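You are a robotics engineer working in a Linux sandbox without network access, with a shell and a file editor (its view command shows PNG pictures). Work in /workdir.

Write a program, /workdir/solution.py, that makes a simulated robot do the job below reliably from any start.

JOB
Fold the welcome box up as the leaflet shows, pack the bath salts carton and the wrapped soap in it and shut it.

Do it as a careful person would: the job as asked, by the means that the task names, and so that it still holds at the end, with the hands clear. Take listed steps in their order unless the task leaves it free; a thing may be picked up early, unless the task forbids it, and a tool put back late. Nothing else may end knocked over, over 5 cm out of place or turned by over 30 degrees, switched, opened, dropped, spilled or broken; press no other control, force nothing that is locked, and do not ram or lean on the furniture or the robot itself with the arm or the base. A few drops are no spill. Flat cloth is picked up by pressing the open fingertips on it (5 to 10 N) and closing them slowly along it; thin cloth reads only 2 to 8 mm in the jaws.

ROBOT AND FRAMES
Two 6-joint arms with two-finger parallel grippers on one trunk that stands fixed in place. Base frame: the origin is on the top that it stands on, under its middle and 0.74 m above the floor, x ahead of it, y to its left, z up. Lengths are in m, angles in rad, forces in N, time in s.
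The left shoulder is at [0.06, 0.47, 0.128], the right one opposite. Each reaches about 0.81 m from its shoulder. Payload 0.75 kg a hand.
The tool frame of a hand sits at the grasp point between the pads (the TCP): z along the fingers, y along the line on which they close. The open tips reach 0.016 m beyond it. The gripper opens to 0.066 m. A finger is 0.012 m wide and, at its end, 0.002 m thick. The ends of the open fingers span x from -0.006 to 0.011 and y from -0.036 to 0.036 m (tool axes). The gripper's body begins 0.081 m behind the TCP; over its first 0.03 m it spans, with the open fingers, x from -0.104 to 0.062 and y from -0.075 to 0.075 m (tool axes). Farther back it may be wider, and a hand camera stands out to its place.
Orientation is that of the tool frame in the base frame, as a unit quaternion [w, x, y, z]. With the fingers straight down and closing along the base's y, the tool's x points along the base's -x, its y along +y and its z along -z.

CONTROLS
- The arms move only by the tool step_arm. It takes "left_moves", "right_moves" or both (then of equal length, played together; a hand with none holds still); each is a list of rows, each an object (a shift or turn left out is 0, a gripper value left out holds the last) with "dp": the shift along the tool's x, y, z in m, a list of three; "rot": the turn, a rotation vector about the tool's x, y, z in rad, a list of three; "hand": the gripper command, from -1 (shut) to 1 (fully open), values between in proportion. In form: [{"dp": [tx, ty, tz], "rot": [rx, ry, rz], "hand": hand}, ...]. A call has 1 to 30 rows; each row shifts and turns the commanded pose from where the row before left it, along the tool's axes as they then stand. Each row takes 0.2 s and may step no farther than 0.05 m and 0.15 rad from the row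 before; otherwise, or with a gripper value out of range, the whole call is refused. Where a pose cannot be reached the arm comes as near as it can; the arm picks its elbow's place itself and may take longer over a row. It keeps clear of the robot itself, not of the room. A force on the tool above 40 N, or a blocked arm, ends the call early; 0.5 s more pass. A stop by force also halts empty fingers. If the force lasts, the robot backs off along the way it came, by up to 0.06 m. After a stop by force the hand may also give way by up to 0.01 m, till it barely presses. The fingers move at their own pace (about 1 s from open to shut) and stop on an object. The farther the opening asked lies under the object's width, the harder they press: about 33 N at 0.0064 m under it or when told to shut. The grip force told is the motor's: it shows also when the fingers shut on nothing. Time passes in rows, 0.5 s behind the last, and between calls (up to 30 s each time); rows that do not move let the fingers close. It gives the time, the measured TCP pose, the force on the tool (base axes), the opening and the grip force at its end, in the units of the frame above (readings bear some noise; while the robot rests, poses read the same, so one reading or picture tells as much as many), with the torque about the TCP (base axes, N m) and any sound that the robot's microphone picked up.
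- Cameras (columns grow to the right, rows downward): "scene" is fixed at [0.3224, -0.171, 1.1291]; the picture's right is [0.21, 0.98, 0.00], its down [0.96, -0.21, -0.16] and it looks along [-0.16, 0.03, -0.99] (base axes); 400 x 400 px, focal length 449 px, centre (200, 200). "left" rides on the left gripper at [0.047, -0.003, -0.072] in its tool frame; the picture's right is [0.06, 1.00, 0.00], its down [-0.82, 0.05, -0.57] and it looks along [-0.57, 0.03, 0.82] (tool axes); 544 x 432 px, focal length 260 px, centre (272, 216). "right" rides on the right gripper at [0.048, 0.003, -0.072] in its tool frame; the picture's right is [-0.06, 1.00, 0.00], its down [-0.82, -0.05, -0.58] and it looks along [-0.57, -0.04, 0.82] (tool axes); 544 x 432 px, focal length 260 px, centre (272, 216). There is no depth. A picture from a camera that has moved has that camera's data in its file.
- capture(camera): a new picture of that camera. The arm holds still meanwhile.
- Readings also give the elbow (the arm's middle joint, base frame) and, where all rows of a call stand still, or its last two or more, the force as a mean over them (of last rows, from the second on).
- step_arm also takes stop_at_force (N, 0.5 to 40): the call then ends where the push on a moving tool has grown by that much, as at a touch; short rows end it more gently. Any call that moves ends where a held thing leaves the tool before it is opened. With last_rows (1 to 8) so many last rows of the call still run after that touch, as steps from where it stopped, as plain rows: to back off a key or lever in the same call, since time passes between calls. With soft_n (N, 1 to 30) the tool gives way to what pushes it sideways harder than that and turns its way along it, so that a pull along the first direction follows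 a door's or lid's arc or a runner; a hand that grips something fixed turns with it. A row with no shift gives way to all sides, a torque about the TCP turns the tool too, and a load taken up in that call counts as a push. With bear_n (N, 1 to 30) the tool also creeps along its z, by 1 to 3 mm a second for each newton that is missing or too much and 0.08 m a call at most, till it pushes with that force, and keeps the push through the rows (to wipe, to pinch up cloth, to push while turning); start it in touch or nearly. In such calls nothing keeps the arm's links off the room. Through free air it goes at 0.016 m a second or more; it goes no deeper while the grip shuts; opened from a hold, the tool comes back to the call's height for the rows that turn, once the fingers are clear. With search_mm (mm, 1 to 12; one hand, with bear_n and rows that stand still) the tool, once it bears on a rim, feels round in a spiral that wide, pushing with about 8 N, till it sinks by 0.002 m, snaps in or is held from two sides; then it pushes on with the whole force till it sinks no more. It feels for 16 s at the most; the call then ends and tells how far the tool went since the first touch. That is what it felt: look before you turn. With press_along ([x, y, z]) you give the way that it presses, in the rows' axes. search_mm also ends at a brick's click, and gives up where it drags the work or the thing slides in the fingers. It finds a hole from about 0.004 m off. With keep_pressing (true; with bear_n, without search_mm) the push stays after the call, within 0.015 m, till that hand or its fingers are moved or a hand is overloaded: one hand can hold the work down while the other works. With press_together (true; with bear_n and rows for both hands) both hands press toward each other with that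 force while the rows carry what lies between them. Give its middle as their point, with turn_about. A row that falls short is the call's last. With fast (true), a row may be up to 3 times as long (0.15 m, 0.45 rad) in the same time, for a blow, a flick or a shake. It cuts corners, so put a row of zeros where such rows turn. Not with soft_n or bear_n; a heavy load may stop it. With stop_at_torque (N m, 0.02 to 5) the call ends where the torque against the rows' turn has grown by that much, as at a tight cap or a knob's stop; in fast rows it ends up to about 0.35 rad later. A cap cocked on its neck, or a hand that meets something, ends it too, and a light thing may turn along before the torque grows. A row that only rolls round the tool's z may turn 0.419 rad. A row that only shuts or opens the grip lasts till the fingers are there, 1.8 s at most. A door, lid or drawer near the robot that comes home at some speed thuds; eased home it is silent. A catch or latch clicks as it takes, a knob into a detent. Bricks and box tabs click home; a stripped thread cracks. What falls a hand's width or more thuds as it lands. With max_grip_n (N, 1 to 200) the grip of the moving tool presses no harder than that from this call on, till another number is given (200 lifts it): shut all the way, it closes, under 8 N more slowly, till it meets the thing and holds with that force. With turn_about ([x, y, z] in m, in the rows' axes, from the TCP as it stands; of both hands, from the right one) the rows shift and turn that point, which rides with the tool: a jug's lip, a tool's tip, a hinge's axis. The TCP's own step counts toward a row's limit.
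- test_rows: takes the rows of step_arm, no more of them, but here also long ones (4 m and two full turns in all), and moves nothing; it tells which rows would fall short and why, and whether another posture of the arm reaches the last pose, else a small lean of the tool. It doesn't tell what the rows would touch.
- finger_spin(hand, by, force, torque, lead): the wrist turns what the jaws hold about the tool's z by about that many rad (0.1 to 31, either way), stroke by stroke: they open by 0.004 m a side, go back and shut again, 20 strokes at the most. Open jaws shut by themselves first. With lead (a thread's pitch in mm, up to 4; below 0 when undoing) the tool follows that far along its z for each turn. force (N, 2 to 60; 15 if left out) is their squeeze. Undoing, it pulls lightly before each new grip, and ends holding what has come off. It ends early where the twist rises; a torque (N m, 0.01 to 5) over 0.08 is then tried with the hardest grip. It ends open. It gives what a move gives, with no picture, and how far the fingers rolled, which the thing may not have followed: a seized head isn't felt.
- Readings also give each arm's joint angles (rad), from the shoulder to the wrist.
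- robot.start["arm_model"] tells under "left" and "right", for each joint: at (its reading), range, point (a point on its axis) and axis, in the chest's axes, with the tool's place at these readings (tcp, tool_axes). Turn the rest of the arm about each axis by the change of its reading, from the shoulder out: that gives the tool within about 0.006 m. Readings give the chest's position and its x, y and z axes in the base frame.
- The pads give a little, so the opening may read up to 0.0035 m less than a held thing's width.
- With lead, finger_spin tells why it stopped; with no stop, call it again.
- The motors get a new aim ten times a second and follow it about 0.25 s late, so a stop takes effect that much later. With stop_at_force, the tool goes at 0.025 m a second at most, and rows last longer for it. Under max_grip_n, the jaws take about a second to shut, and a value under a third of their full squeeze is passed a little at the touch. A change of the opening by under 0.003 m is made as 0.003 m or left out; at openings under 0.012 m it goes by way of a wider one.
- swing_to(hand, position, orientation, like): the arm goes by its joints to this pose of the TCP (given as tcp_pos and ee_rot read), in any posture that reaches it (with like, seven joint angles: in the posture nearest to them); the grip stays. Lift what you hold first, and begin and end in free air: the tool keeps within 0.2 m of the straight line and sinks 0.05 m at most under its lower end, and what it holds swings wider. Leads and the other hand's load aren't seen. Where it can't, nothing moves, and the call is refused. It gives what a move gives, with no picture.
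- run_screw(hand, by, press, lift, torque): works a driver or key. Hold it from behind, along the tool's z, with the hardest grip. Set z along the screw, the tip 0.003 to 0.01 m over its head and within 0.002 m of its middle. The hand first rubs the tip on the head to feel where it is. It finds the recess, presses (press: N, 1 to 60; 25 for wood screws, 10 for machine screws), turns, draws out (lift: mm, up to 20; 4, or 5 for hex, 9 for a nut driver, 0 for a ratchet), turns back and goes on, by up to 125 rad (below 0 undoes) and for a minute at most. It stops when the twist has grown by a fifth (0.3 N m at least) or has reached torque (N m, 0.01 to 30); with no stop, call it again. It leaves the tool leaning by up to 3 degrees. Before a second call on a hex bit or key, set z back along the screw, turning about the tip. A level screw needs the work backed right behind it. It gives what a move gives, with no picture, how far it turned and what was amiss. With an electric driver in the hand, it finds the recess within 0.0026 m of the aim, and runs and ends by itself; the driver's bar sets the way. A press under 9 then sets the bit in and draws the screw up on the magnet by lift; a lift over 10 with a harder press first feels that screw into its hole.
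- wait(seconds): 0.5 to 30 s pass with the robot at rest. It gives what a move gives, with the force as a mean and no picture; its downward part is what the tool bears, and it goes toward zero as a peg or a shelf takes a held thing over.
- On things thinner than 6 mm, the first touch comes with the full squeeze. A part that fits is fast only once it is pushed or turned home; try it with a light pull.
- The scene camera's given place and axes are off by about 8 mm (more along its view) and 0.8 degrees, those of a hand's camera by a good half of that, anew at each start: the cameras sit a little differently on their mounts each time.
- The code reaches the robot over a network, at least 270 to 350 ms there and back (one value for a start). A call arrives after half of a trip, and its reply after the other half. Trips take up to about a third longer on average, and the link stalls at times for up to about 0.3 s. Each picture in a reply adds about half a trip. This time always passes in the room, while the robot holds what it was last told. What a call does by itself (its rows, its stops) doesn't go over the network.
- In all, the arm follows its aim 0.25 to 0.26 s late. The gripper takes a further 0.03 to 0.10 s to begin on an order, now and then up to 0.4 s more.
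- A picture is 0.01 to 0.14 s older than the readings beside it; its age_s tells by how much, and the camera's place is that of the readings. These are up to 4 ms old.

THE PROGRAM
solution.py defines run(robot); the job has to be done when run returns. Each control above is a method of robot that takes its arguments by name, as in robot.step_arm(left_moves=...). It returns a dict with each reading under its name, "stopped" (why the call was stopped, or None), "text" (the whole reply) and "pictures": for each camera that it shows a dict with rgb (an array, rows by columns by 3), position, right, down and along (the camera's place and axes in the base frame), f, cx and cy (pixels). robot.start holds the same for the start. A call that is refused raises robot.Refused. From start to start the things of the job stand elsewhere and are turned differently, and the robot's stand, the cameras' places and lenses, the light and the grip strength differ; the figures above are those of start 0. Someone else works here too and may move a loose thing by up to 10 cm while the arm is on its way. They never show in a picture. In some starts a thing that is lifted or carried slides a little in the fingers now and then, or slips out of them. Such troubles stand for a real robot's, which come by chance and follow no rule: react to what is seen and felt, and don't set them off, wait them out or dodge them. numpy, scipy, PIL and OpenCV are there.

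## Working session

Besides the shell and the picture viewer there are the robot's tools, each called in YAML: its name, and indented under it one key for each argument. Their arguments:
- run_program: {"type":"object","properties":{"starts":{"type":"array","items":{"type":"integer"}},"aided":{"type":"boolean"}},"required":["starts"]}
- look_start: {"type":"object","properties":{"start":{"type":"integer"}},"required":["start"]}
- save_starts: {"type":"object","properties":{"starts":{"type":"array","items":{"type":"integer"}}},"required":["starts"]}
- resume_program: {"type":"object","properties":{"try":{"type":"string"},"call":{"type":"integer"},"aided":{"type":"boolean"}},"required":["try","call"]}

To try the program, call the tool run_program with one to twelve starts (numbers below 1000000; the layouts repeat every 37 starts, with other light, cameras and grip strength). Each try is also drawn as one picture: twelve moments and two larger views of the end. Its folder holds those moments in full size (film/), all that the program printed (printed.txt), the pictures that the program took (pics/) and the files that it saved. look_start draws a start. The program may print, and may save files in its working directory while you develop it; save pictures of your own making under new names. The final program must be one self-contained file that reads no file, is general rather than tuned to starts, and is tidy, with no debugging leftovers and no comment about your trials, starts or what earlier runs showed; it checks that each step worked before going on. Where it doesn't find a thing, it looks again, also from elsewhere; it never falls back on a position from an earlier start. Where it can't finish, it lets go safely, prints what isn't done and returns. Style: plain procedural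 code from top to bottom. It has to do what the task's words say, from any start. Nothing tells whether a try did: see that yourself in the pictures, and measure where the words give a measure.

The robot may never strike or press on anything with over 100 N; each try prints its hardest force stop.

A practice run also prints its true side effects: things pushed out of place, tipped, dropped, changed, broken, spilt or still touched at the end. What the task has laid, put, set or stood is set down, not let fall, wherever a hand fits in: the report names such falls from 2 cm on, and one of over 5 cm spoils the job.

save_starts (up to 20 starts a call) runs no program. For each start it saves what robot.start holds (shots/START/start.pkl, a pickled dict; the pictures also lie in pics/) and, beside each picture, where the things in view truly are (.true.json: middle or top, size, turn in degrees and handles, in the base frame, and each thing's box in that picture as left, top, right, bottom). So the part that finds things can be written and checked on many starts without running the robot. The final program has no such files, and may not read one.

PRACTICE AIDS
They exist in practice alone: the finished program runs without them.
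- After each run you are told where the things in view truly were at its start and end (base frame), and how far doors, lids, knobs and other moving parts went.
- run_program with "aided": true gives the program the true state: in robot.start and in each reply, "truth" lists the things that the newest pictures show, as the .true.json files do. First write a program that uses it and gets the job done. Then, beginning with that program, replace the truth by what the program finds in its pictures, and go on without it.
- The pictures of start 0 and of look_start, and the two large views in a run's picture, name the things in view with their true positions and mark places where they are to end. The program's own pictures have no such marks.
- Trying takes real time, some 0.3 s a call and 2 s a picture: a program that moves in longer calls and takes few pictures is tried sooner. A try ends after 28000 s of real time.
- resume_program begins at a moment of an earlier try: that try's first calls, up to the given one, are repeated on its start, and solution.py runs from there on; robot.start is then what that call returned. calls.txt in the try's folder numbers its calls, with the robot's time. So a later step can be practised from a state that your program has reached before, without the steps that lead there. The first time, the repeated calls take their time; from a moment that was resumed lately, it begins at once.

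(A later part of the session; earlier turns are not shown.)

View /workdir/v/a.png

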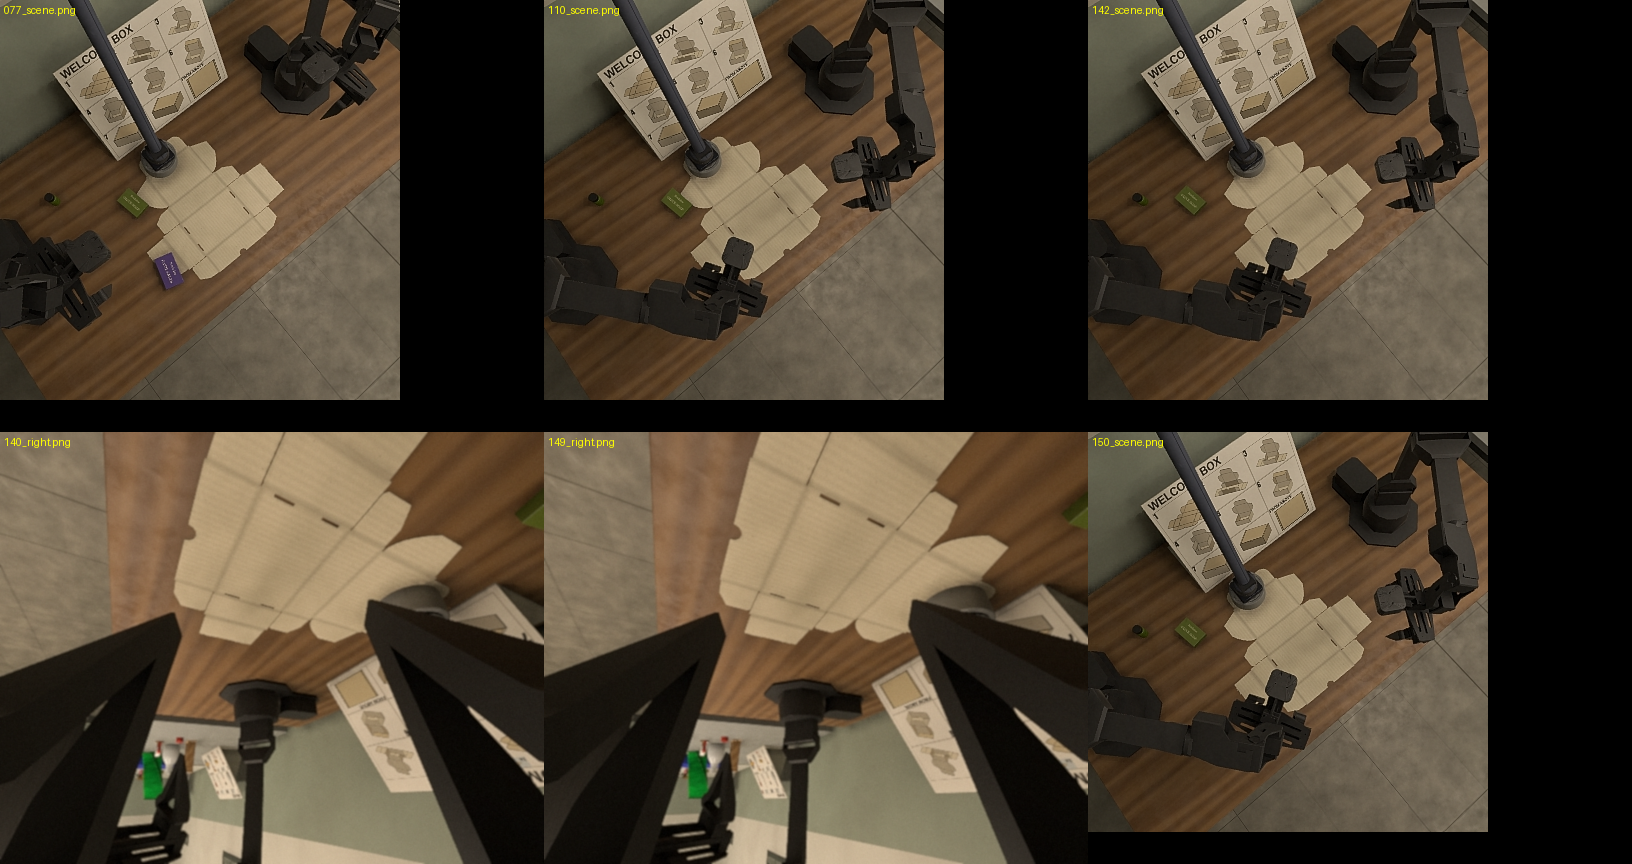

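View /workdir/v/end0.png

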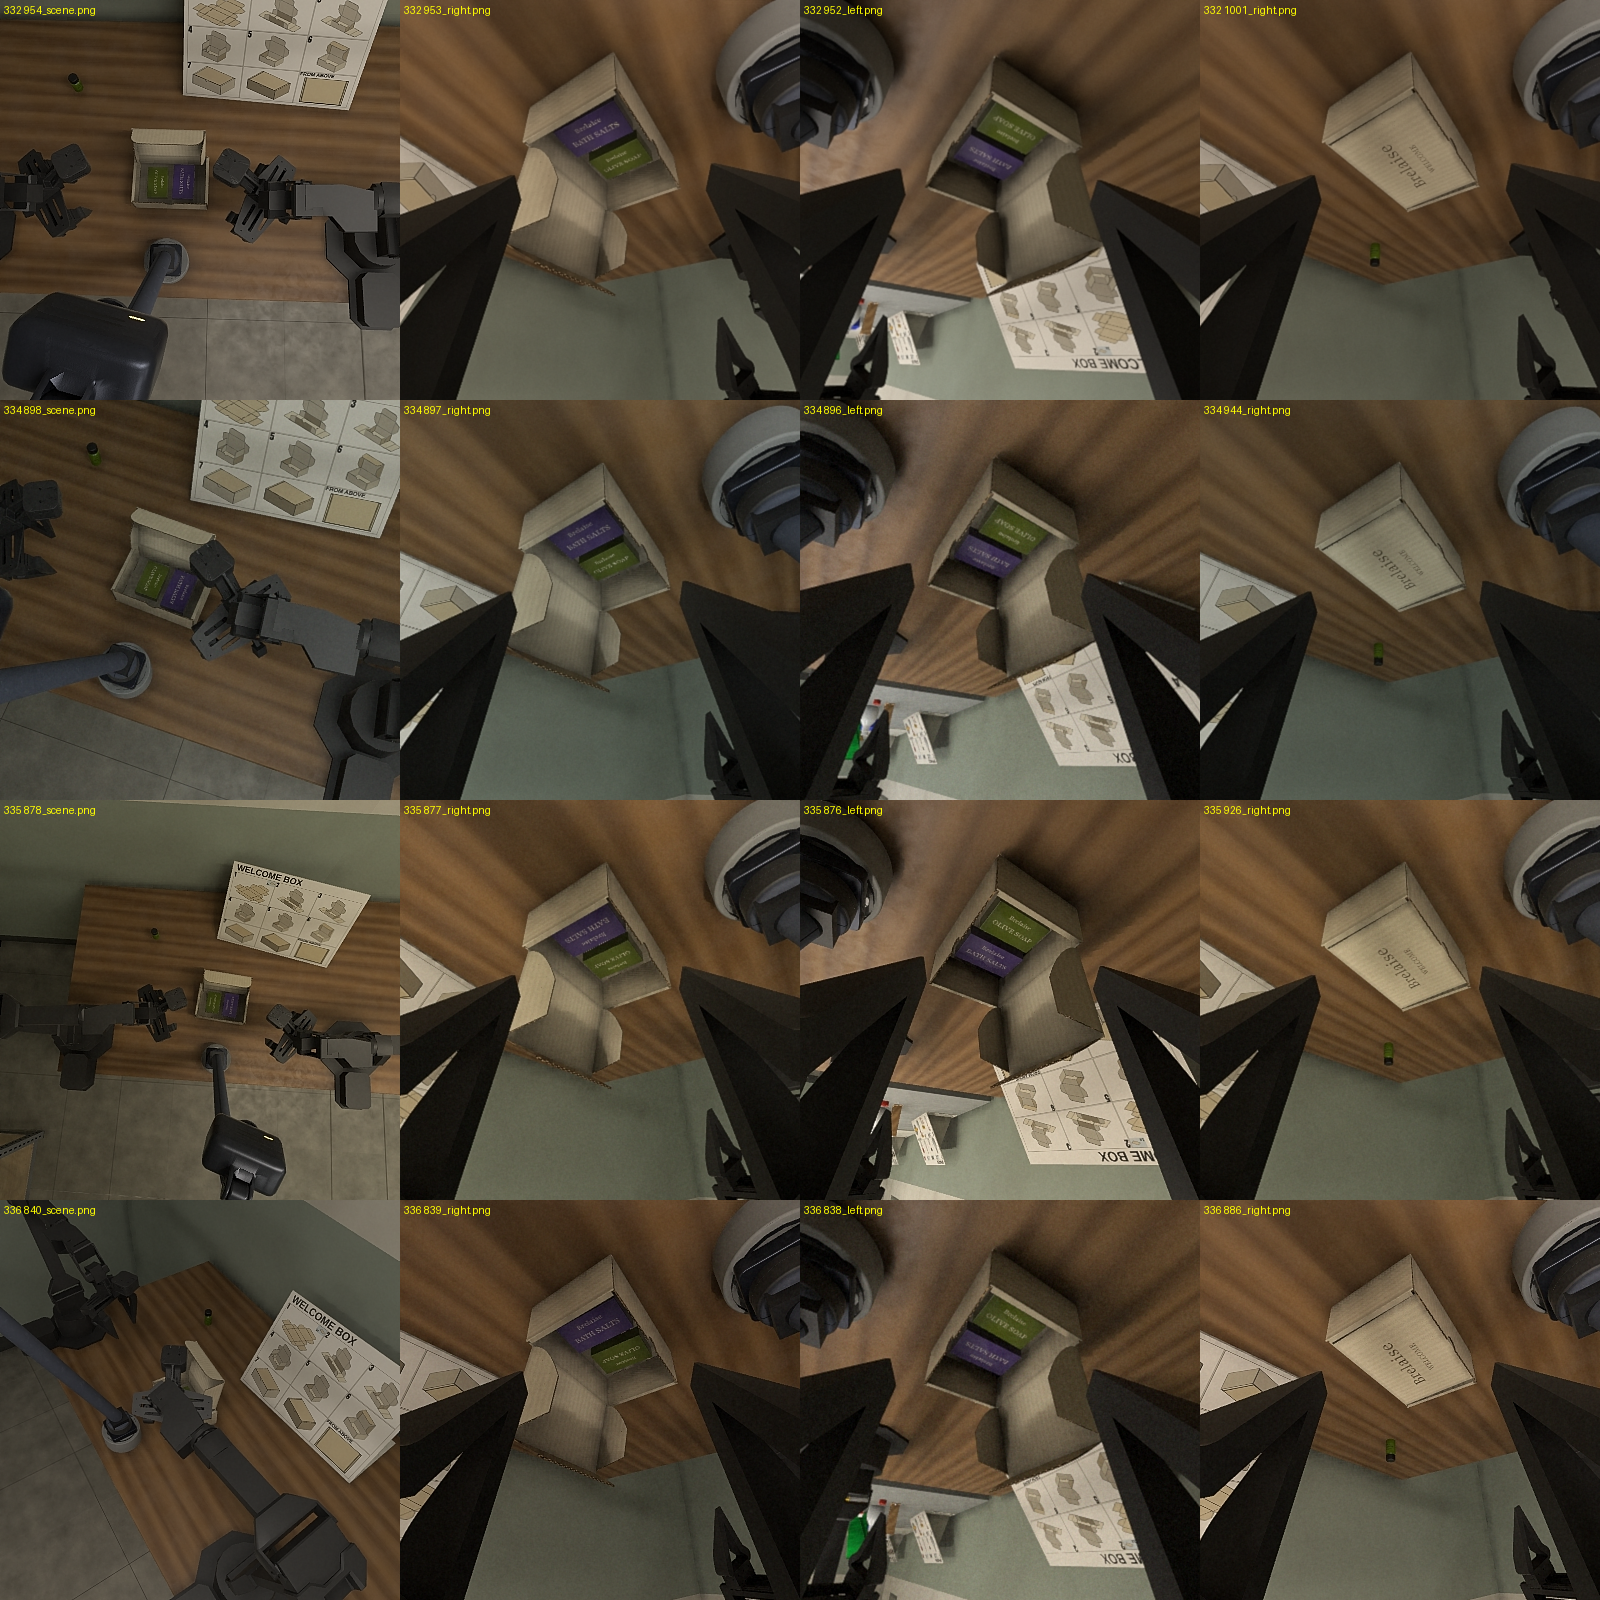

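View /workdir/v/end1.png

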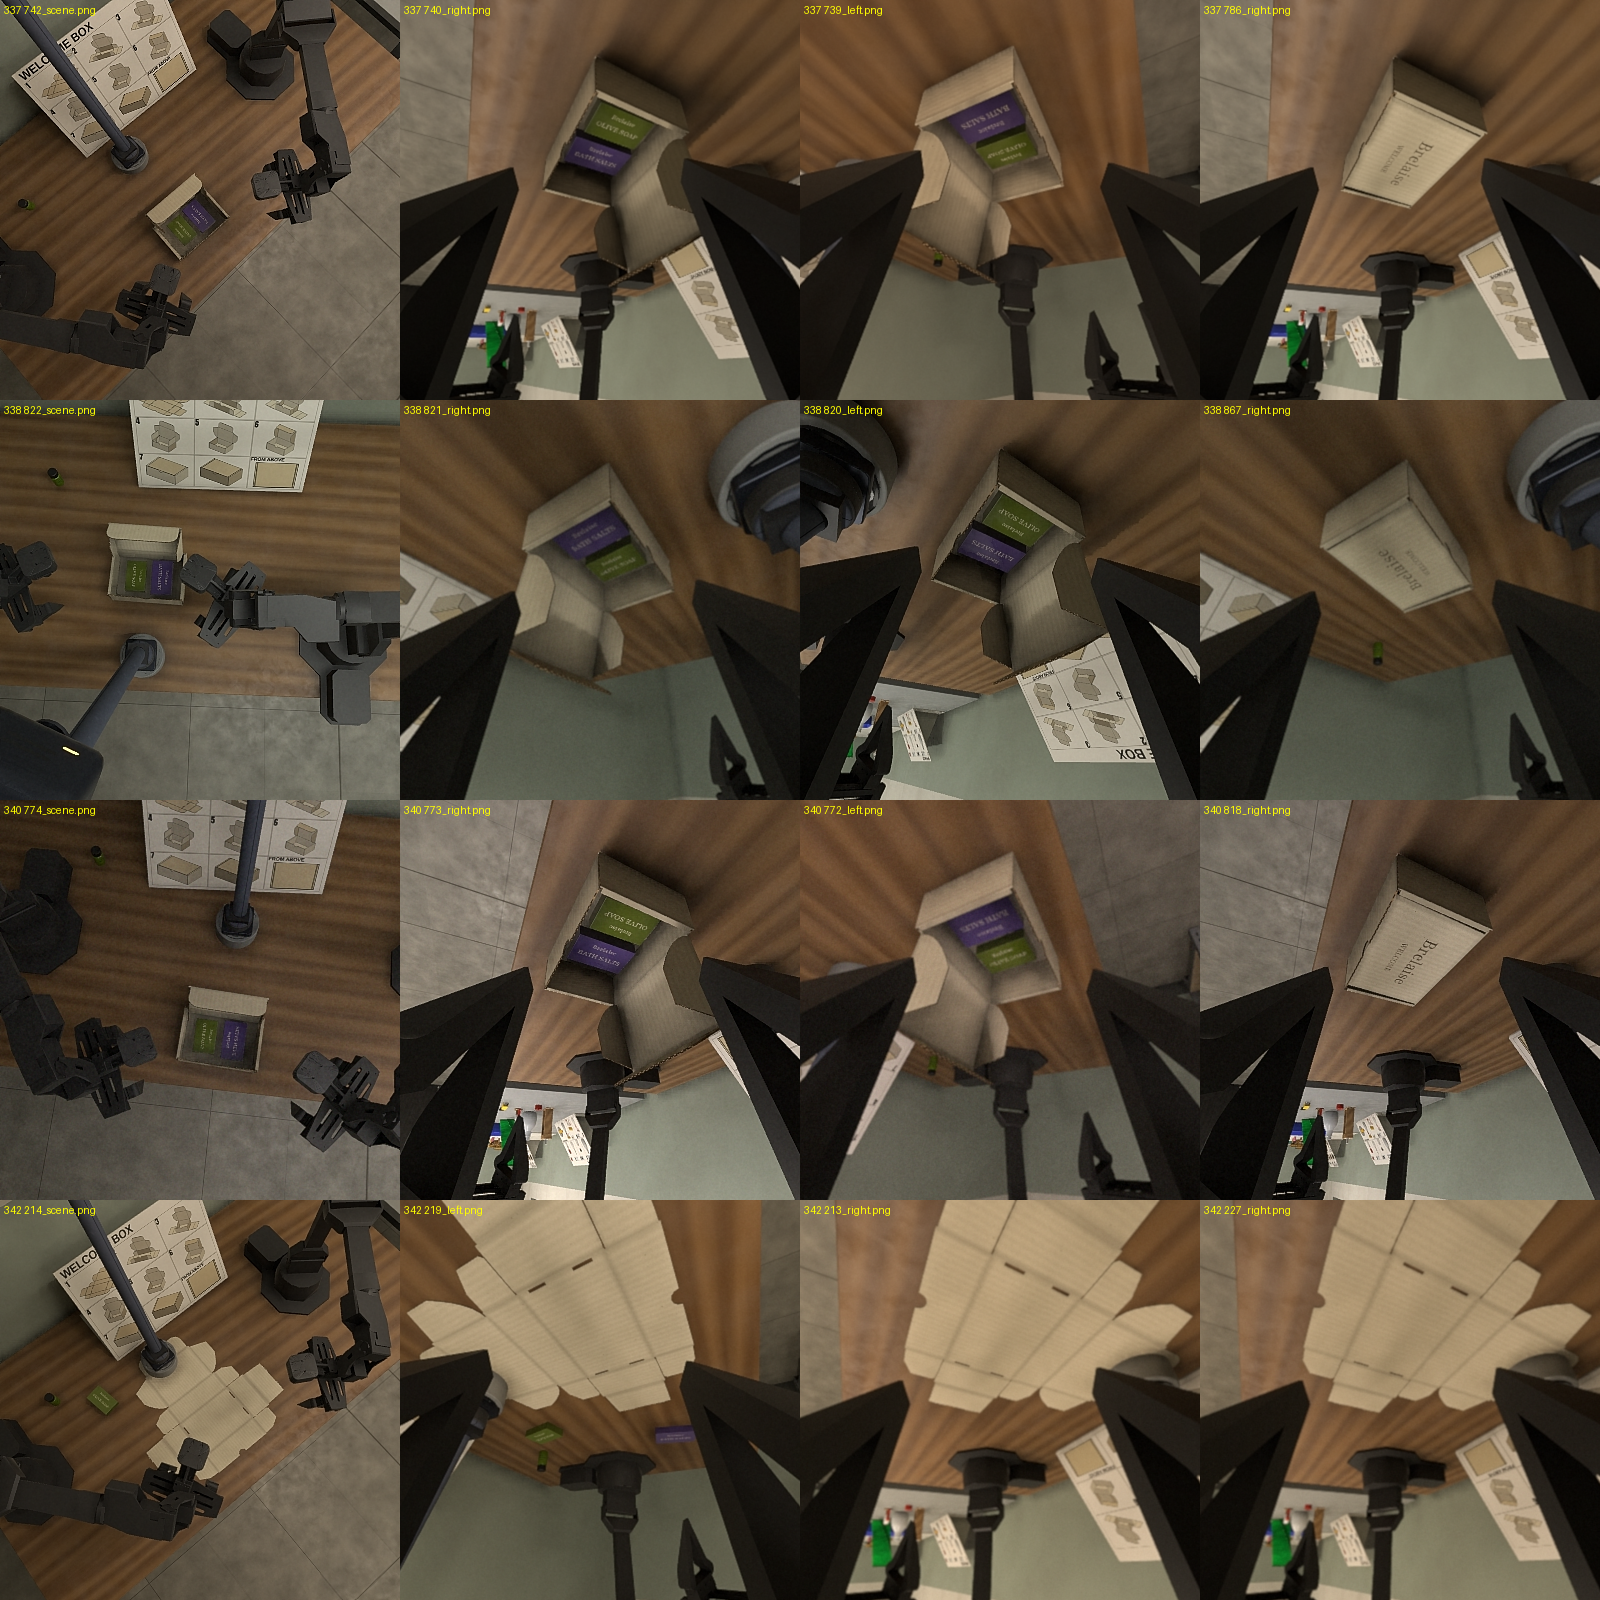

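View /workdir/v/end2.png

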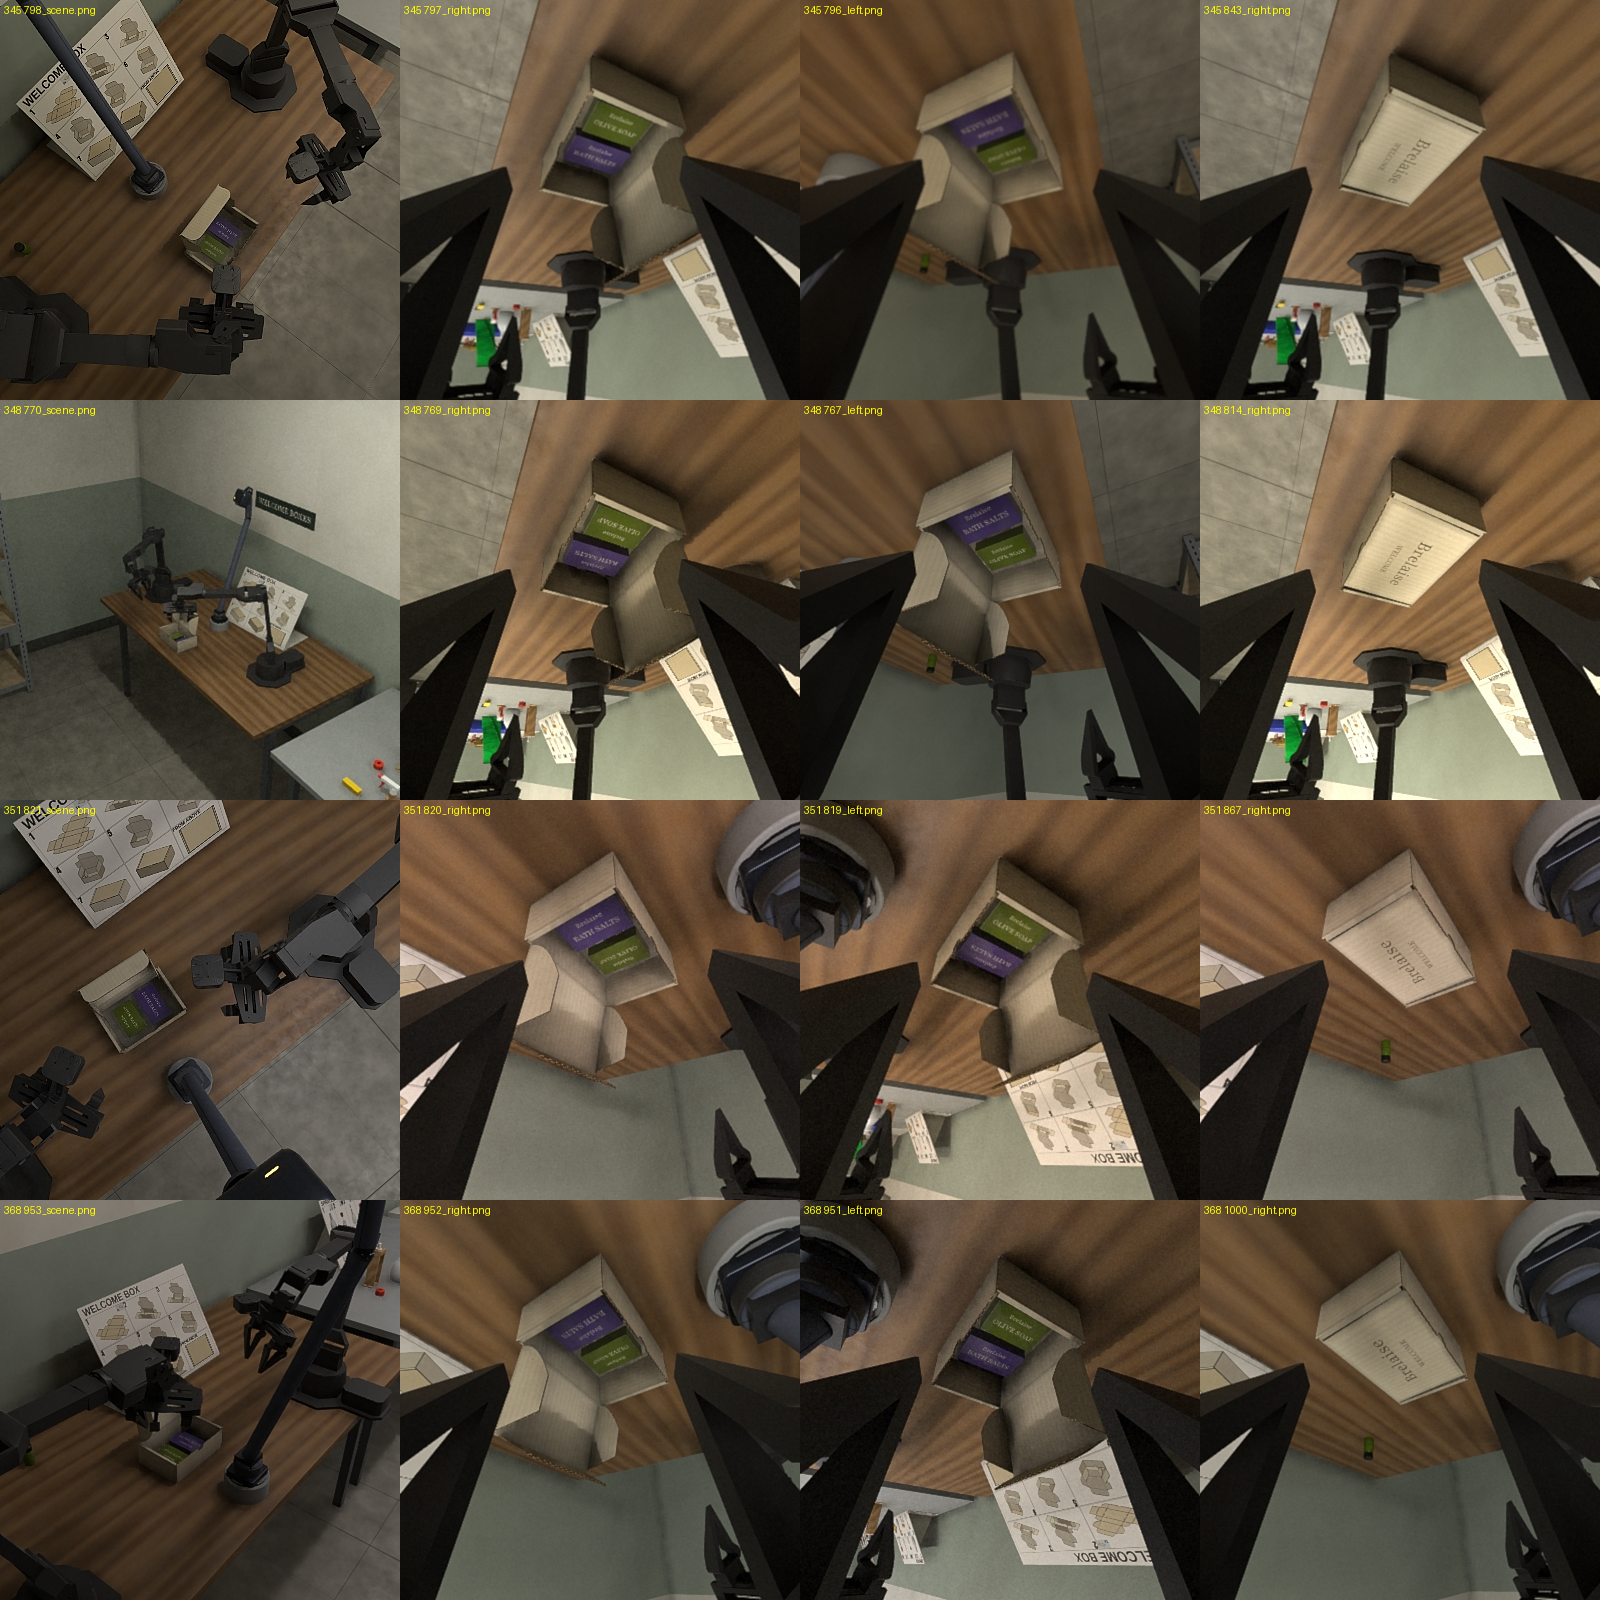

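```bash
cd /workdir && cat off2.py iv.py lib.py; sed -n 1,338p src/vision.py
```

```text
# offline state from an unaided run's saved pictures
exec(open('lib.py').read())
import os
from PIL import Image
def load_pic(p):
    j=json.load(open(p[:-4]+'.json'));j={k:(np.array(v) if isinstance(v,list) else v) for k,v in j.items()};j['rgb']=np.array(Image.open(p).convert('RGB'));return j
def pose_hand(h,pic):
    T=camera_pose(pic)@inv(arms[h]['lens']);q=unchain(shifted(T,*-SHOULDER[h]),arms[h].get('hint',REST[h]));x,y,z,w=Rotation.from_matrix(T[:3,:3]).as_quat()
    link['reply'].update({h+'_tcp_pos':T[:3,3],h+'_ee_rot':[w,x,y,z],h+'_joint angles':np.insert(q*JOINT_SIGNS[h],2,0),h+'_finger_gap':FULL_GAP});arms[h]['aim']=q+arms[h]['offset']
def views_at(d,*ns):
    ps=[glob.glob(d+'/pics/%03d_*.png'%n)[0] for n in ns];cs=[p.split('_')[-1][:-4] for p in ps];P=[load_pic(p) for p in ps]
    for c,p in zip(cs,P):
        if c in HANDS: pose_hand(c,p)
    return [make_view(c,p) for c,p in zip(cs,P)]
def setup(run):
    global take_view,travel
    d=glob.glob('runs/'+run)[0];f='v/'+os.path.basename(d)+'.pkl';link['reply']={}
    if not os.path.exists(f):
        s=start(int(d.split('start')[1]))
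        for h in HANDS: arms[h]['lens']=inv(shifted(read_pose(s,h),*SHOULDER[h]))@camera_pose(s['pictures'][h]);pose_hand(h,s['pictures'][h])
        ns=iter(sorted(int(os.path.basename(p).split('_')[0]) for p in glob.glob(d+'/pics/*.png'))[3:])
        _tv,_tr=take_view,travel
        def take_view(c):
            v=views_at(d,next(ns))[0];assert v['camera']==c;return v
        def travel(h,q,gap=0): arms[h]['hint']=q;arms[h]['aim']=q
        survey(views_at(d,next(ns),next(ns),next(ns)));take_view,travel=_tv,_tr
        pickle.dump(dict(snapshot(),wood=wood_tones,r=link['reply']),open(f,'wb'))
    S=pickle.load(open(f,'rb'));world.update(S['world']);mounts.update(S['mounts']);bases.update(S['bases']);wood_tones.update(S['wood']);link['reply']=S['r']
    for h in HANDS: arms[h].update(S['arms'][h]);arms[h].pop('hint',None)
    map_room();return d
if __name__=='__main__':
    setup(sys.argv[1]);print(flat_pose(world['box']),{k:flat_pose(v) for k,v in world['items'].items()})
def at_rest(h):
    q=REST[h]-arms[h]['offset'];T=shifted(chain(q),*SHOULDER[h])@arms[h]['lens'];pose_hand(h,{'position':T[:3,3],'right':T[:3,0],'down':T[:3,1],'along':T[:3,2]})
__name__='x';exec(open('off2.py').read())
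def tray_at(d,*ns):
    world['box']=station();world['angles']=dict(dict.fromkeys(NAMES[1:],90.),lid=-12,tuck=0,**{'wing+':0,'wing-':0});world['tabs']=dict.fromkeys(HANDS,2)
    V=views_at(d,*ns)
    for _ in range(2): fit_box(V,{'lid':30})
    return V
def draw(v,name,poses):
    m=item_map(v,name);a=v['rgb'].copy();b=np.dstack([(m[...,0]<-0.3)*200,np.clip(m[...,0],0,1)*220,(m[...,1]<0.5)*160]).astype(np.uint8)
    for im in (a,b):
        for P,c in zip(poses,((255,255,0),(0,255,255))):
            px=project(v,apply(P,block_corners(item_block(name))))[[1,3,7,5]];cv2.polylines(im,[px.round().astype(np.int32)],True,c,1)
    o=np.zeros((600,400,3),np.uint8);x=72 if a.shape[1]>400 else 0;o[:300]=a[:300,x:x+400];o[300:]=b[:300,x:x+400];return o
if len(sys.argv)>1: exec(sys.argv[1])
from data import *
import time,sys
for f in ['src/kin.py','src/model.py','src/motion.py','src/vision.py','src/track.py','src/setup.py','src/steps.py','exp/dev4.py']:
    try: exec(compile(open(f).read(),f,'exec'))
    except FileNotFoundError: pass
log=print
def pics(run): return [l for l in pickle.load(open(glob.glob('runs/'+run)[0]+'/log.pkl','rb')) if l['kind']=='pic']
def restore(l,cal=None):
    cal=cal or l
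    for h in HANDS:
        arms[h].update(l['arms'][h]);arms[h]['offset']=cal['arms'][h]['offset'];arms[h]['lens']=cal['arms'][h]['lens']
        bases[h]=cal['bases'][h] if 'bases' in cal else frame(p=SHOULDER[h])
    mounts.update(cal['mounts']);link['reply']=l['r'];world.update(pickle.loads(pickle.dumps(l['world'])))
    v=make_view(l['cam'],dict(l['pic'],rgb=cv2.imdecode(l['pic']['rgb'],1)));v['truth']={t['name'].replace('welcome box ',''):t for t in l['truth'] or []};return v


# ---------------------------------------------------------------- pictures

MIDDLE = (0.15, 0.0)
wood_tones = {}


def camera_pose(picture):
    U, _, V = np.linalg.svd(np.c_[picture["right"], picture["down"], picture["along"]])
    return frame(U @ V, picture["position"])


def nudge(values):
    return frame(rot(values[:3]), values[3:])


def project(view, points):
    local = (points - view["T"][:3, 3]) @ view["T"][:3, :3]
    return np.clip(view["centre"] + view["f"] * local[..., :2] / np.maximum(local[..., 2:], 1e-4), -9000, 9000)


def sample(image, pixels):
    rows = pixels.reshape(-1, pixels.shape[-2], 2).astype(np.float32)
    return cv2.remap(image, rows, None, cv2.INTER_LINEAR).reshape(pixels.shape[:-1] + image.shape[2:])


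def blur(image, sigma):
    return cv2.GaussianBlur(image.astype(np.float32), (0, 0), sigma)


def slopes(image):
    return cv2.Sobel(image, cv2.CV_32F, 1, 0) / 8, cv2.Sobel(image, cv2.CV_32F, 0, 1) / 8


def clear_of_robot(view):
    """1 where the picture shows nothing of the robot itself, else 0."""
    hidden = np.zeros(view["rgb"].shape[:2], np.uint8)
    round_parts = [POST * [1, 1, 1, 0.9]]
    for hand in HANDS:
        blocks = hand_blocks(felt_gap(hand))[len(BODY) * (hand == view["camera"]):]
        for corners in apply(true_pose(hand), block_corners(blocks)).reshape(-1, 8, 3):
            if hand == view["camera"] or apply(inv(view["T"]), corners)[:, 2].min() > 0.01:
                cv2.fillConvexPoly(hidden, cv2.convexHull(project(view, corners).astype(np.int32)), 1)
        if hand != view["camera"]:
            round_parts.append(link_balls(hand, arms[hand]["aim"]))
    for ball in np.concatenate(round_parts):
        depth = apply(inv(view["T"]), ball[:3])[2]
        if depth > 0.08:
            cv2.circle(hidden, project(view, ball[:3]).astype(int).tolist(), int(view["f"] * ball[3] / depth), 1, -1)
    return 1 - cv2.dilate(hidden, np.ones((5, 5))).astype(np.float32)


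def lens_pose(view):
    camera = view["camera"]
    if camera in HANDS:
        return forward(camera, view["joints"] + arms[camera]["offset"]) @ arms[camera]["lens"] @ mounts[camera]
    return view["given"] @ mounts[camera]


def make_view(camera, picture):
    view = {"camera": camera, "rgb": picture["rgb"], "f": picture["f"], "given": camera_pose(picture),
            "centre": np.array([picture["cx"], picture["cy"]]) - 0.5}
    if camera in HANDS:
        view["joints"] = unchain(shifted(view["given"], *-SHOULDER[camera]) @ inv(arms[camera]["lens"]), arms[camera]["aim"])
    view["T"] = lens_pose(view)
    view["clear"] = clear_of_robot(view)
    return view


def take_view(camera):
    return make_view(camera, link["robot"].capture(camera=camera)["pictures"][camera])


def take_views():
    return [take_view(camera) for camera in mounts]


def plane(centre, half, cell):
    """A square grid of points at table height."""
    steps = np.arange(-half, half, cell)
    return np.dstack(np.meshgrid(centre[0] + steps, centre[1] + steps, 0.0, indexing="ij"))


CELL = 0.005
TABLE = plane(MIDDLE, 0.75, CELL)


def from_map(table_map, points):
    return sample(table_map, (points - TABLE[0, 0])[..., 1::-1] / CELL)


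def inland(points):
    """How far from the table's free edge."""
    return (points[..., 0] - world["edge"]) * np.cos(world["facing"])


def colours(view):
    """Which pixels show what, judged by their tint and brightness against the wooden top."""
    if "colours" not in view:
        r, g, b = np.log(blur(view["rgb"], 0.7) + 2).transpose(2, 0, 1)
        tone = np.dstack([r - g, g - b, g])
        if view["camera"] not in wood_tones:
            pixels = project(view, plane(MIDDLE, 0.45, 0.008))
            seen = sample(tone, pixels)[sample(view["clear"], pixels) > 0.99]
            wood_tones[view["camera"]] = np.median(seen[seen[:, 0] > np.percentile(seen[:, 0], 95) - 0.12], 0)
        red, yellow, light = (tone - wood_tones[view["camera"]]).transpose(2, 0, 1)
        masks = {"anything": 1,
                 "wood": (red - 0.45 * yellow > -0.05) & (abs(yellow) < 0.25),
                 "card": (abs(red + 0.21) < 0.1) & (abs(yellow + 0.22) < 0.16) & (light > 0.45),
                 "paper": (red < -0.12) & (yellow < 0) & (light > 0.5),
                 SALTS: (red - 0.45 * yellow > -0.06) & (yellow < -0.42) & (light > -1.2),
                 SOAP: (yellow - 2 * red > 0.7) & (red < -0.2) & (light > -1.5)}
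        view["colours"] = {name: mask * view["clear"] for name, mask in masks.items()}
    return view["colours"]


def share(views, colour, points):
    """How much of the views that see each point show this colour there."""
    pixels = [project(view, points) for view in views]
    seen = sum(sample(view["clear"], at) for view, at in zip(views, pixels))
    return sum(sample(colours(view)[colour], at) for view, at in zip(views, pixels)) / np.maximum(seen, 1)


def on_table(x, y, yaw):
    return frame(rz(yaw), (x, y, 0))


def yaw_of(T):
    return np.arctan2(T[1, 0], T[0, 0])


def flat_pose(T):
    return np.array([*T[:2, 3], yaw_of(T)])


def placed(poses, points):
    """The points as they lie at each of the poses (x, y, yaw)."""
    c, s = np.cos(poses[:, 2:]), np.sin(poses[:, 2:])
    x, y, z = points.T
    return np.dstack([poses[:, :1] + c * x - s * y, poses[:, 1:2] + s * x + c * y, z + 0 * c])


def search(score, centre, half, step, rounds):
    """The best of a grid of values round a centre, and of ever finer grids round that."""
    best, half, step = np.array([centre, half, step], float)
    for _ in range(rounds):
        axes = [c + s * np.arange(-round(h / s), round(h / s) + 1) for c, h, s in zip(best, half, step)]
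        grid = np.stack(np.meshgrid(*axes), -1).reshape(-1, len(best))
        scores = np.concatenate([score(part) for part in np.array_split(grid, len(grid) // 1000 + 1)])
        best, half, step = grid[scores.argmax()], np.minimum(half, step), step / 2
    return best, scores.max()


# ---------------------------------------------------------------- finding things on the table

def on_blank(points):
    return np.any([inside(panel["outline"], points) for panel in PANELS.values()], 0)


OUTWARD = np.cross(EDGES["along"], EZ)
FREE_EDGE = ~EDGES["creased"] & ~np.any([inside(panel["outline"], EDGES["place"] + 0.003 * OUTWARD) & (EDGES["panel"] != k)
                                         for k, panel in enumerate(PANELS.values())], 0)


def find_blank(views, centre, half):
    """Where the flat blank's shape best covers card and leaves out wood."""
    border = (EDGES["place"] + 0.014 * OUTWARD)[::8]
    border = border[~on_blank(border)]
    within = (EDGES["place"] - 0.014 * OUTWARD)[FREE_EDGE][::7]
    card = blur(share(views, "card", TABLE) - share(views, "wood", TABLE), 1.5)
    weights = np.r_[np.full(len(within), 0.5 / len(within)), np.full(len(border), -0.5 / len(border))]

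    def score(poses):
        return from_map(card, placed(poses, np.r_[within, border])) @ weights

    pose, fit = search(score, centre, half, (0.016, 0.016, 0.1), 4)
    return on_table(*pose), fit


def leaflet_points(across, up):
    """Points on the face of the standing leaflet, from the middle of its foot."""
    return np.array([(0.1 * v, 0.21 * u, 0.28 * v) for u in across for v in up])


def find_leaflet(views, facing):
    face = leaflet_points(np.linspace(-0.95, 0.95, 11), (0.025, 0.25, 0.5, 0.75, 0.97))
    within, beside = (np.r_[leaflet_points((-size, size), np.linspace(0.05, 0.95, 7)),
                            leaflet_points(np.linspace(-0.9, 0.9, 9), [size])] for size in (0.96, 1.05))
    before = leaflet_points(np.linspace(-1, 1, 13), [0]) - 0.012 * EX
    signs = ((face, "paper", 1), (face, "wood", -1), (within, "paper", 0.5), (within, "wood", -0.5),
             (beside, "paper", -0.7), (before, "wood", 0.5))

    def score(poses):
        return sum(weight * share(views, colour, placed(poses, points)).mean(1) for points, colour, weight in signs)

    pose, _ = search(score, (MIDDLE[0] + 0.33 * np.cos(facing), 0, facing), (0.2, 0.42, 0.35), (0.02, 0.03, 0.117), 4)
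    return on_table(*pose)


def find_table_edge(views, facing):
    """The x of the table's free edge."""
    band = np.array([(x, y, 0) for x in (0.002, 0.006, 0.012, 0.02) for y in np.arange(-0.35, 0.36, 0.01)])

    def score(poses):
        return (share(views, "wood", placed(poses, band)) - share(views, "wood", placed(poses, -band))).mean(1)

    pose, fit = search(score, (MIDDLE[0] - 0.3 * np.cos(facing), 0, facing), (0.25, 0, 0), (0.004, 1, 1), 3)
    if fit < 0.1:
        raise Trouble("the table's edge is not in sight")
    return pose[0]


def item_map(view, colour):
    """For each pixel: whether it shows this colour or the ground, and whether neither robot nor raised card hides it."""
    clear, card, masks = view["clear"].copy(), np.zeros_like(view["clear"]), colours(view)
    for name, F in panel_frames(world["angles"]).items():
        corners = apply(world["box"] @ F, np.pad(PANELS[name]["outline"], ((0, 0), (0, 1))))
        cv2.fillPoly(card, [project(view, corners).astype(np.int32)], 0.6)
        if corners[:, 2].max() > 0.02:
            cv2.fillPoly(clear, [project(view, np.maximum(corners, (-np.inf, -np.inf, 0.02))).astype(np.int32)], 0)
    return np.where(masks[colour][..., None], 1, np.dstack([-np.maximum(masks["wood"], card) * clear, clear]))


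def find_block(views, colour, size, near, reach, turn=1.4, barred=None):
    """The pose of a block of this colour and size within reach of a pose, and how well it fits, up to 1."""
    rim = np.array([(u, v) for u in np.linspace(-1, 1, 5) for v in np.linspace(-1, 1, 4) if 1 in (abs(u), abs(v))])
    rings = np.array([(*spot, z) for offset in (-0.007, -0.002, 0.002, 0.007) for z in (-size[2] / 2, size[2] / 2)
                      for spot in rim * (size[:2] / 2 + offset)])
    maps = [item_map(view, colour) for view in views]

    def score(poses):
        points = apply(near, placed(poses, rings))
        sums = sum(sample(image, project(view, points)) for view, image in zip(views, maps))
        shown = (sums[..., 0] / np.maximum(sums[..., 1], 1)).reshape(len(poses), 4, 2, -1)
        inner, outer = shown[:, :2].mean((1, 2, 3)), shown[:, 2:].min(2).mean((1, 2))
        allowed = barred is None or np.linalg.norm(points.mean(1) - barred, axis=1) > 0.05
        return np.minimum(inner, (inner - outer) / 2) * allowed

    pose, fit = search(score, (0, 0, 0), (reach, reach, turn), (0.014, 0.014, 0.47), 5)
    return near @ on_table(*pose), fit


# ---------------------------------------------------------------- calibrating on the flat blank

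def twist(T):
    return np.r_[rotvec(T[:3, :3]), T[:3, 3]]


def normals_in(view, points, along):
    pixels = project(view, points)
    ahead = project(view, points + 1e-4 * along) - pixels
    return pixels, ahead[..., ::-1] * [-1, 1] / (np.linalg.norm(ahead, axis=-1, keepdims=True) + 1e-12)


def fit_outline(view, box):
    """The camera's pose over the flat blank, from its outline, and a weight that tells how sure it is."""
    rgb = blur(view["rgb"], 0.8)
    grey = rgb[..., 1:].mean(2)
    bright, slope = np.percentile(grey, 97), np.dstack(slopes(grey))
    robot = (rgb[..., 0] < 0.5 * bright) & (rgb[..., 0] < 1.3 * rgb[..., 2] + 4)
    robot = cv2.dilate(cv2.morphologyEx(robot.astype(np.uint8), cv2.MORPH_OPEN, np.ones((7, 7))), np.ones((9, 9)))
    usable = np.pad(1 - robot[3:-3, 3:-3], 3).astype(np.float32)
    points, along = EDGES["place"][FREE_EDGE] + EZ * CARD / 2, EDGES["along"][FREE_EDGE]
    first = inv(box) @ view["T"]
    view = dict(view, T=first)
    stay = np.diag([0.06 ** -2] * 3 + [0.02 ** -2] * 3)
    for reach in (14, 14, 10, 7, 5, 3, 3, 2, 2)[4 * (view["camera"] == "scene"):]:
        pixels, normal = normals_in(view, points, along)
        steps, rows = np.arange(-reach, reach + 0.1, 0.5), np.arange(len(points))
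        across = pixels[:, None] + normal[:, None] * steps[:, None]
        drop, free = -(sample(slope, across) * normal[:, None]).sum(2), sample(usable, across)
        peak = (drop * free * np.exp(-0.5 * (steps / reach) ** 2)).argmax(1).clip(1, len(steps) - 2)
        for _ in range(2):
            peak = (peak - 1 + drop[rows[:, None], peak[:, None] + [-1, 0, 1]].argmax(1)).clip(1, len(steps) - 2)
        a, b, c = (drop[rows, peak + k] for k in (-1, 0, 1))
        good = (b > 0.025 * bright) & (free[rows, peak] > 0.99) & (b >= np.maximum(a, c))
        miss = (steps[peak] + 0.25 * (a - c) / np.minimum(a - 2 * b + c, -1e-6))[good]
        local, normal = apply(inv(view["T"]), points[good]), normal[good]
        pull = view["f"] / local[:, 2:] * np.c_[normal, -(normal * local[:, :2]).sum(1) / local[:, 2]]
        J, change = np.c_[np.cross(pull, local), -pull], np.zeros(6)
        for _ in range(4):
            weighted = J.T / (2 + 2 * ((miss - J @ change) / (0.3 * reach)) ** 2) ** 2
            change = np.linalg.solve(weighted @ J + stay, weighted @ miss + stay @ twist(inv(view["T"]) @ first))
        view["T"] = view["T"] @ nudge(change)
    doubt = np.linalg.inv(weighted @ J + np.eye(6)) + np.diag([0.001 ** 2] * 3 + [0.00025 ** 2] * 3)
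    return view["T"], np.linalg.cholesky(np.linalg.inv(doubt)).T * ((abs(miss - J @ change) < 0.7).sum() > 70)


def set_calibration(values):
    """Take on the joints' offsets, the arms' mounts and the cameras' mounts, six values each."""
    for hand, offset, base in zip(HANDS, values, values[2:]):
        arms[hand].update(offset=offset, aim=arms[hand]["aim"] - arms[hand]["offset"] + offset)
        bases[hand] = frame(p=SHOULDER[hand]) @ nudge(base)
    mounts.update(zip(list(mounts), map(nudge, values[4:])))


def calibrate(views, fits):
    """Find the calibration and the blank's place that best explain the views; gives each view's misfit."""
    box = world["box"]
    spread = np.ravel([[0.04] * 6] * 2 + [[0.005, 0.005, 0.001, 0.004, 0.004, 0.001]] * 2 + [[0.008] * 3 + [0.005] * 3] * 2
                      + [[0.015] * 3 + [0.012] * 3, [0.05] * 6])

    def misfits(values):
        values = values.reshape(-1, 6)
        set_calibration(values)
        world["box"] = box @ on_table(*values[7, :3])
        for view in views:
            view["T"] = lens_pose(view)
        return np.array([weight @ twist(inv(world["box"] @ T) @ view["T"]) for view, (T, weight) in zip(views, fits)])

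    values, trust = 0 * spread, np.ones((len(views), 1))
    for scale in (300, 100, 30, 10, 5, 5, 5):
        miss = misfits(values)
        J = np.array([((misfits(values + 1e-6 * step) - miss) * trust).ravel() / 1e-6 for step in np.eye(len(values))])
        values = values - np.linalg.solve(J @ J.T + np.diag(spread ** -2), J @ (miss * trust).ravel() + values / spread ** 2)
        sizes = np.linalg.norm(misfits(values), axis=1)
        trust = 1 / np.hypot(1, sizes[:, None] / scale)
    return np.where([weight.any() for _, weight in fits], sizes, np.inf)


def viewpoints(hand, count):
    """Postures, as unlike as can be, from which the hand's camera sees the blank."""
    random, found = np.random.default_rng(1), []
    things, card = surroundings(hand), box_points(world["box"], world["angles"])[::5]
    for _ in range(500):
        target = apply(world["box"], random.uniform((-0.09, -0.03, 0), (0.09, 0.12, 0)))
        z = unit([*random.uniform(-1.2, 1.2, 2), -1])
        T = tool_pose(target - z * random.uniform(0.13, 0.3), z, random.normal(size=3)) @ frame(ry(0.15))
        found += [Q[0] for Q, room in joint_paths(hand, [T])
                  if room > 0.1 and abs(Q[0, [0, 3]]).max() < 1.7 and clearance(hand, Q[0], FULL_GAP, things, card) > 0.058]
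    if len(found) < count:
        raise Trouble("no room to look at the blank")
    chosen = [min(found, key=lambda q: abs(q - REST[hand]).sum())]
    while len(chosen) < count:
        scale = np.array([2, 2, 2, 1, 1.5, 0.6])
        chosen.append(found[cdist(found * scale, chosen * scale).min(1).argmax()])
    return chosen[:1] + sorted(chosen[1:], key=lambda q: q[5])
```

```bash
cd /workdir && sed -n 66,135p runs/098_start342/calls.txt | cut -c1-170
```

```text
66 115.0 s swing_to
67 115.3 s capture
68 115.8 s capture
69 117.4 s step_arm
70 118.4 s step_arm
71 119.5 s step_arm
72 120.5 s step_arm
73 121.5 s step_arm
74 122.5 s step_arm
75 123.5 s step_arm
76 124.5 s step_arm
77 125.5 s step_arm
78 126.6 s step_arm
79 127.6 s step_arm
80 128.6 s step_arm
81 130.5 s step_arm
82 133.3 s step_arm
83 135.0 s step_arm
84 136.5 s step_arm
85 138.5 s step_arm
86 140.1 s swing_to
87 141.3 s step_arm
88 143.3 s swing_to
89 143.6 s capture
90 144.1 s capture
91 144.6 s capture
92 149.8 s swing_to
93 151.4 s swing_to
94 156.5 s swing_to
95 156.8 s capture
96 157.2 s capture
97 158.9 s step_arm
98 159.9 s step_arm
99 161.0 s step_arm
100 162.0 s step_arm
101 163.0 s step_arm
102 164.0 s step_arm
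103 165.0 s step_arm
104 166.0 s step_arm
105 167.1 s step_arm
106 168.1 s step_arm
107 169.1 s step_arm
108 170.1 s step_arm
109 172.0 s step_arm
110 174.2 s step_arm
111 175.8 s step_arm
112 177.0 s step_arm
113 179.2 s step_arm
114 180.9 s swing_to
115 182.1 s step_arm
116 184.3 s swing_to
117 184.7 s capture
118 185.1 s capture
119 185.6 s capture
120 190.7 s swing_to
121 192.3 s swing_to
122 194.0 s swing_to
123 195.7 s swing_to
124 196.0 s capture
125 196.5 s capture
126 197.0 s capture
127 201.6 s swing_to
128 203.3 s swing_to
129 204.9 s swing_to
130 206.6 s swing_to
131 207.0 s capture
132 207.4 s capture
133 207.9 s capture
134 212.7 s swing_to
135 214.4 s swing_to
```

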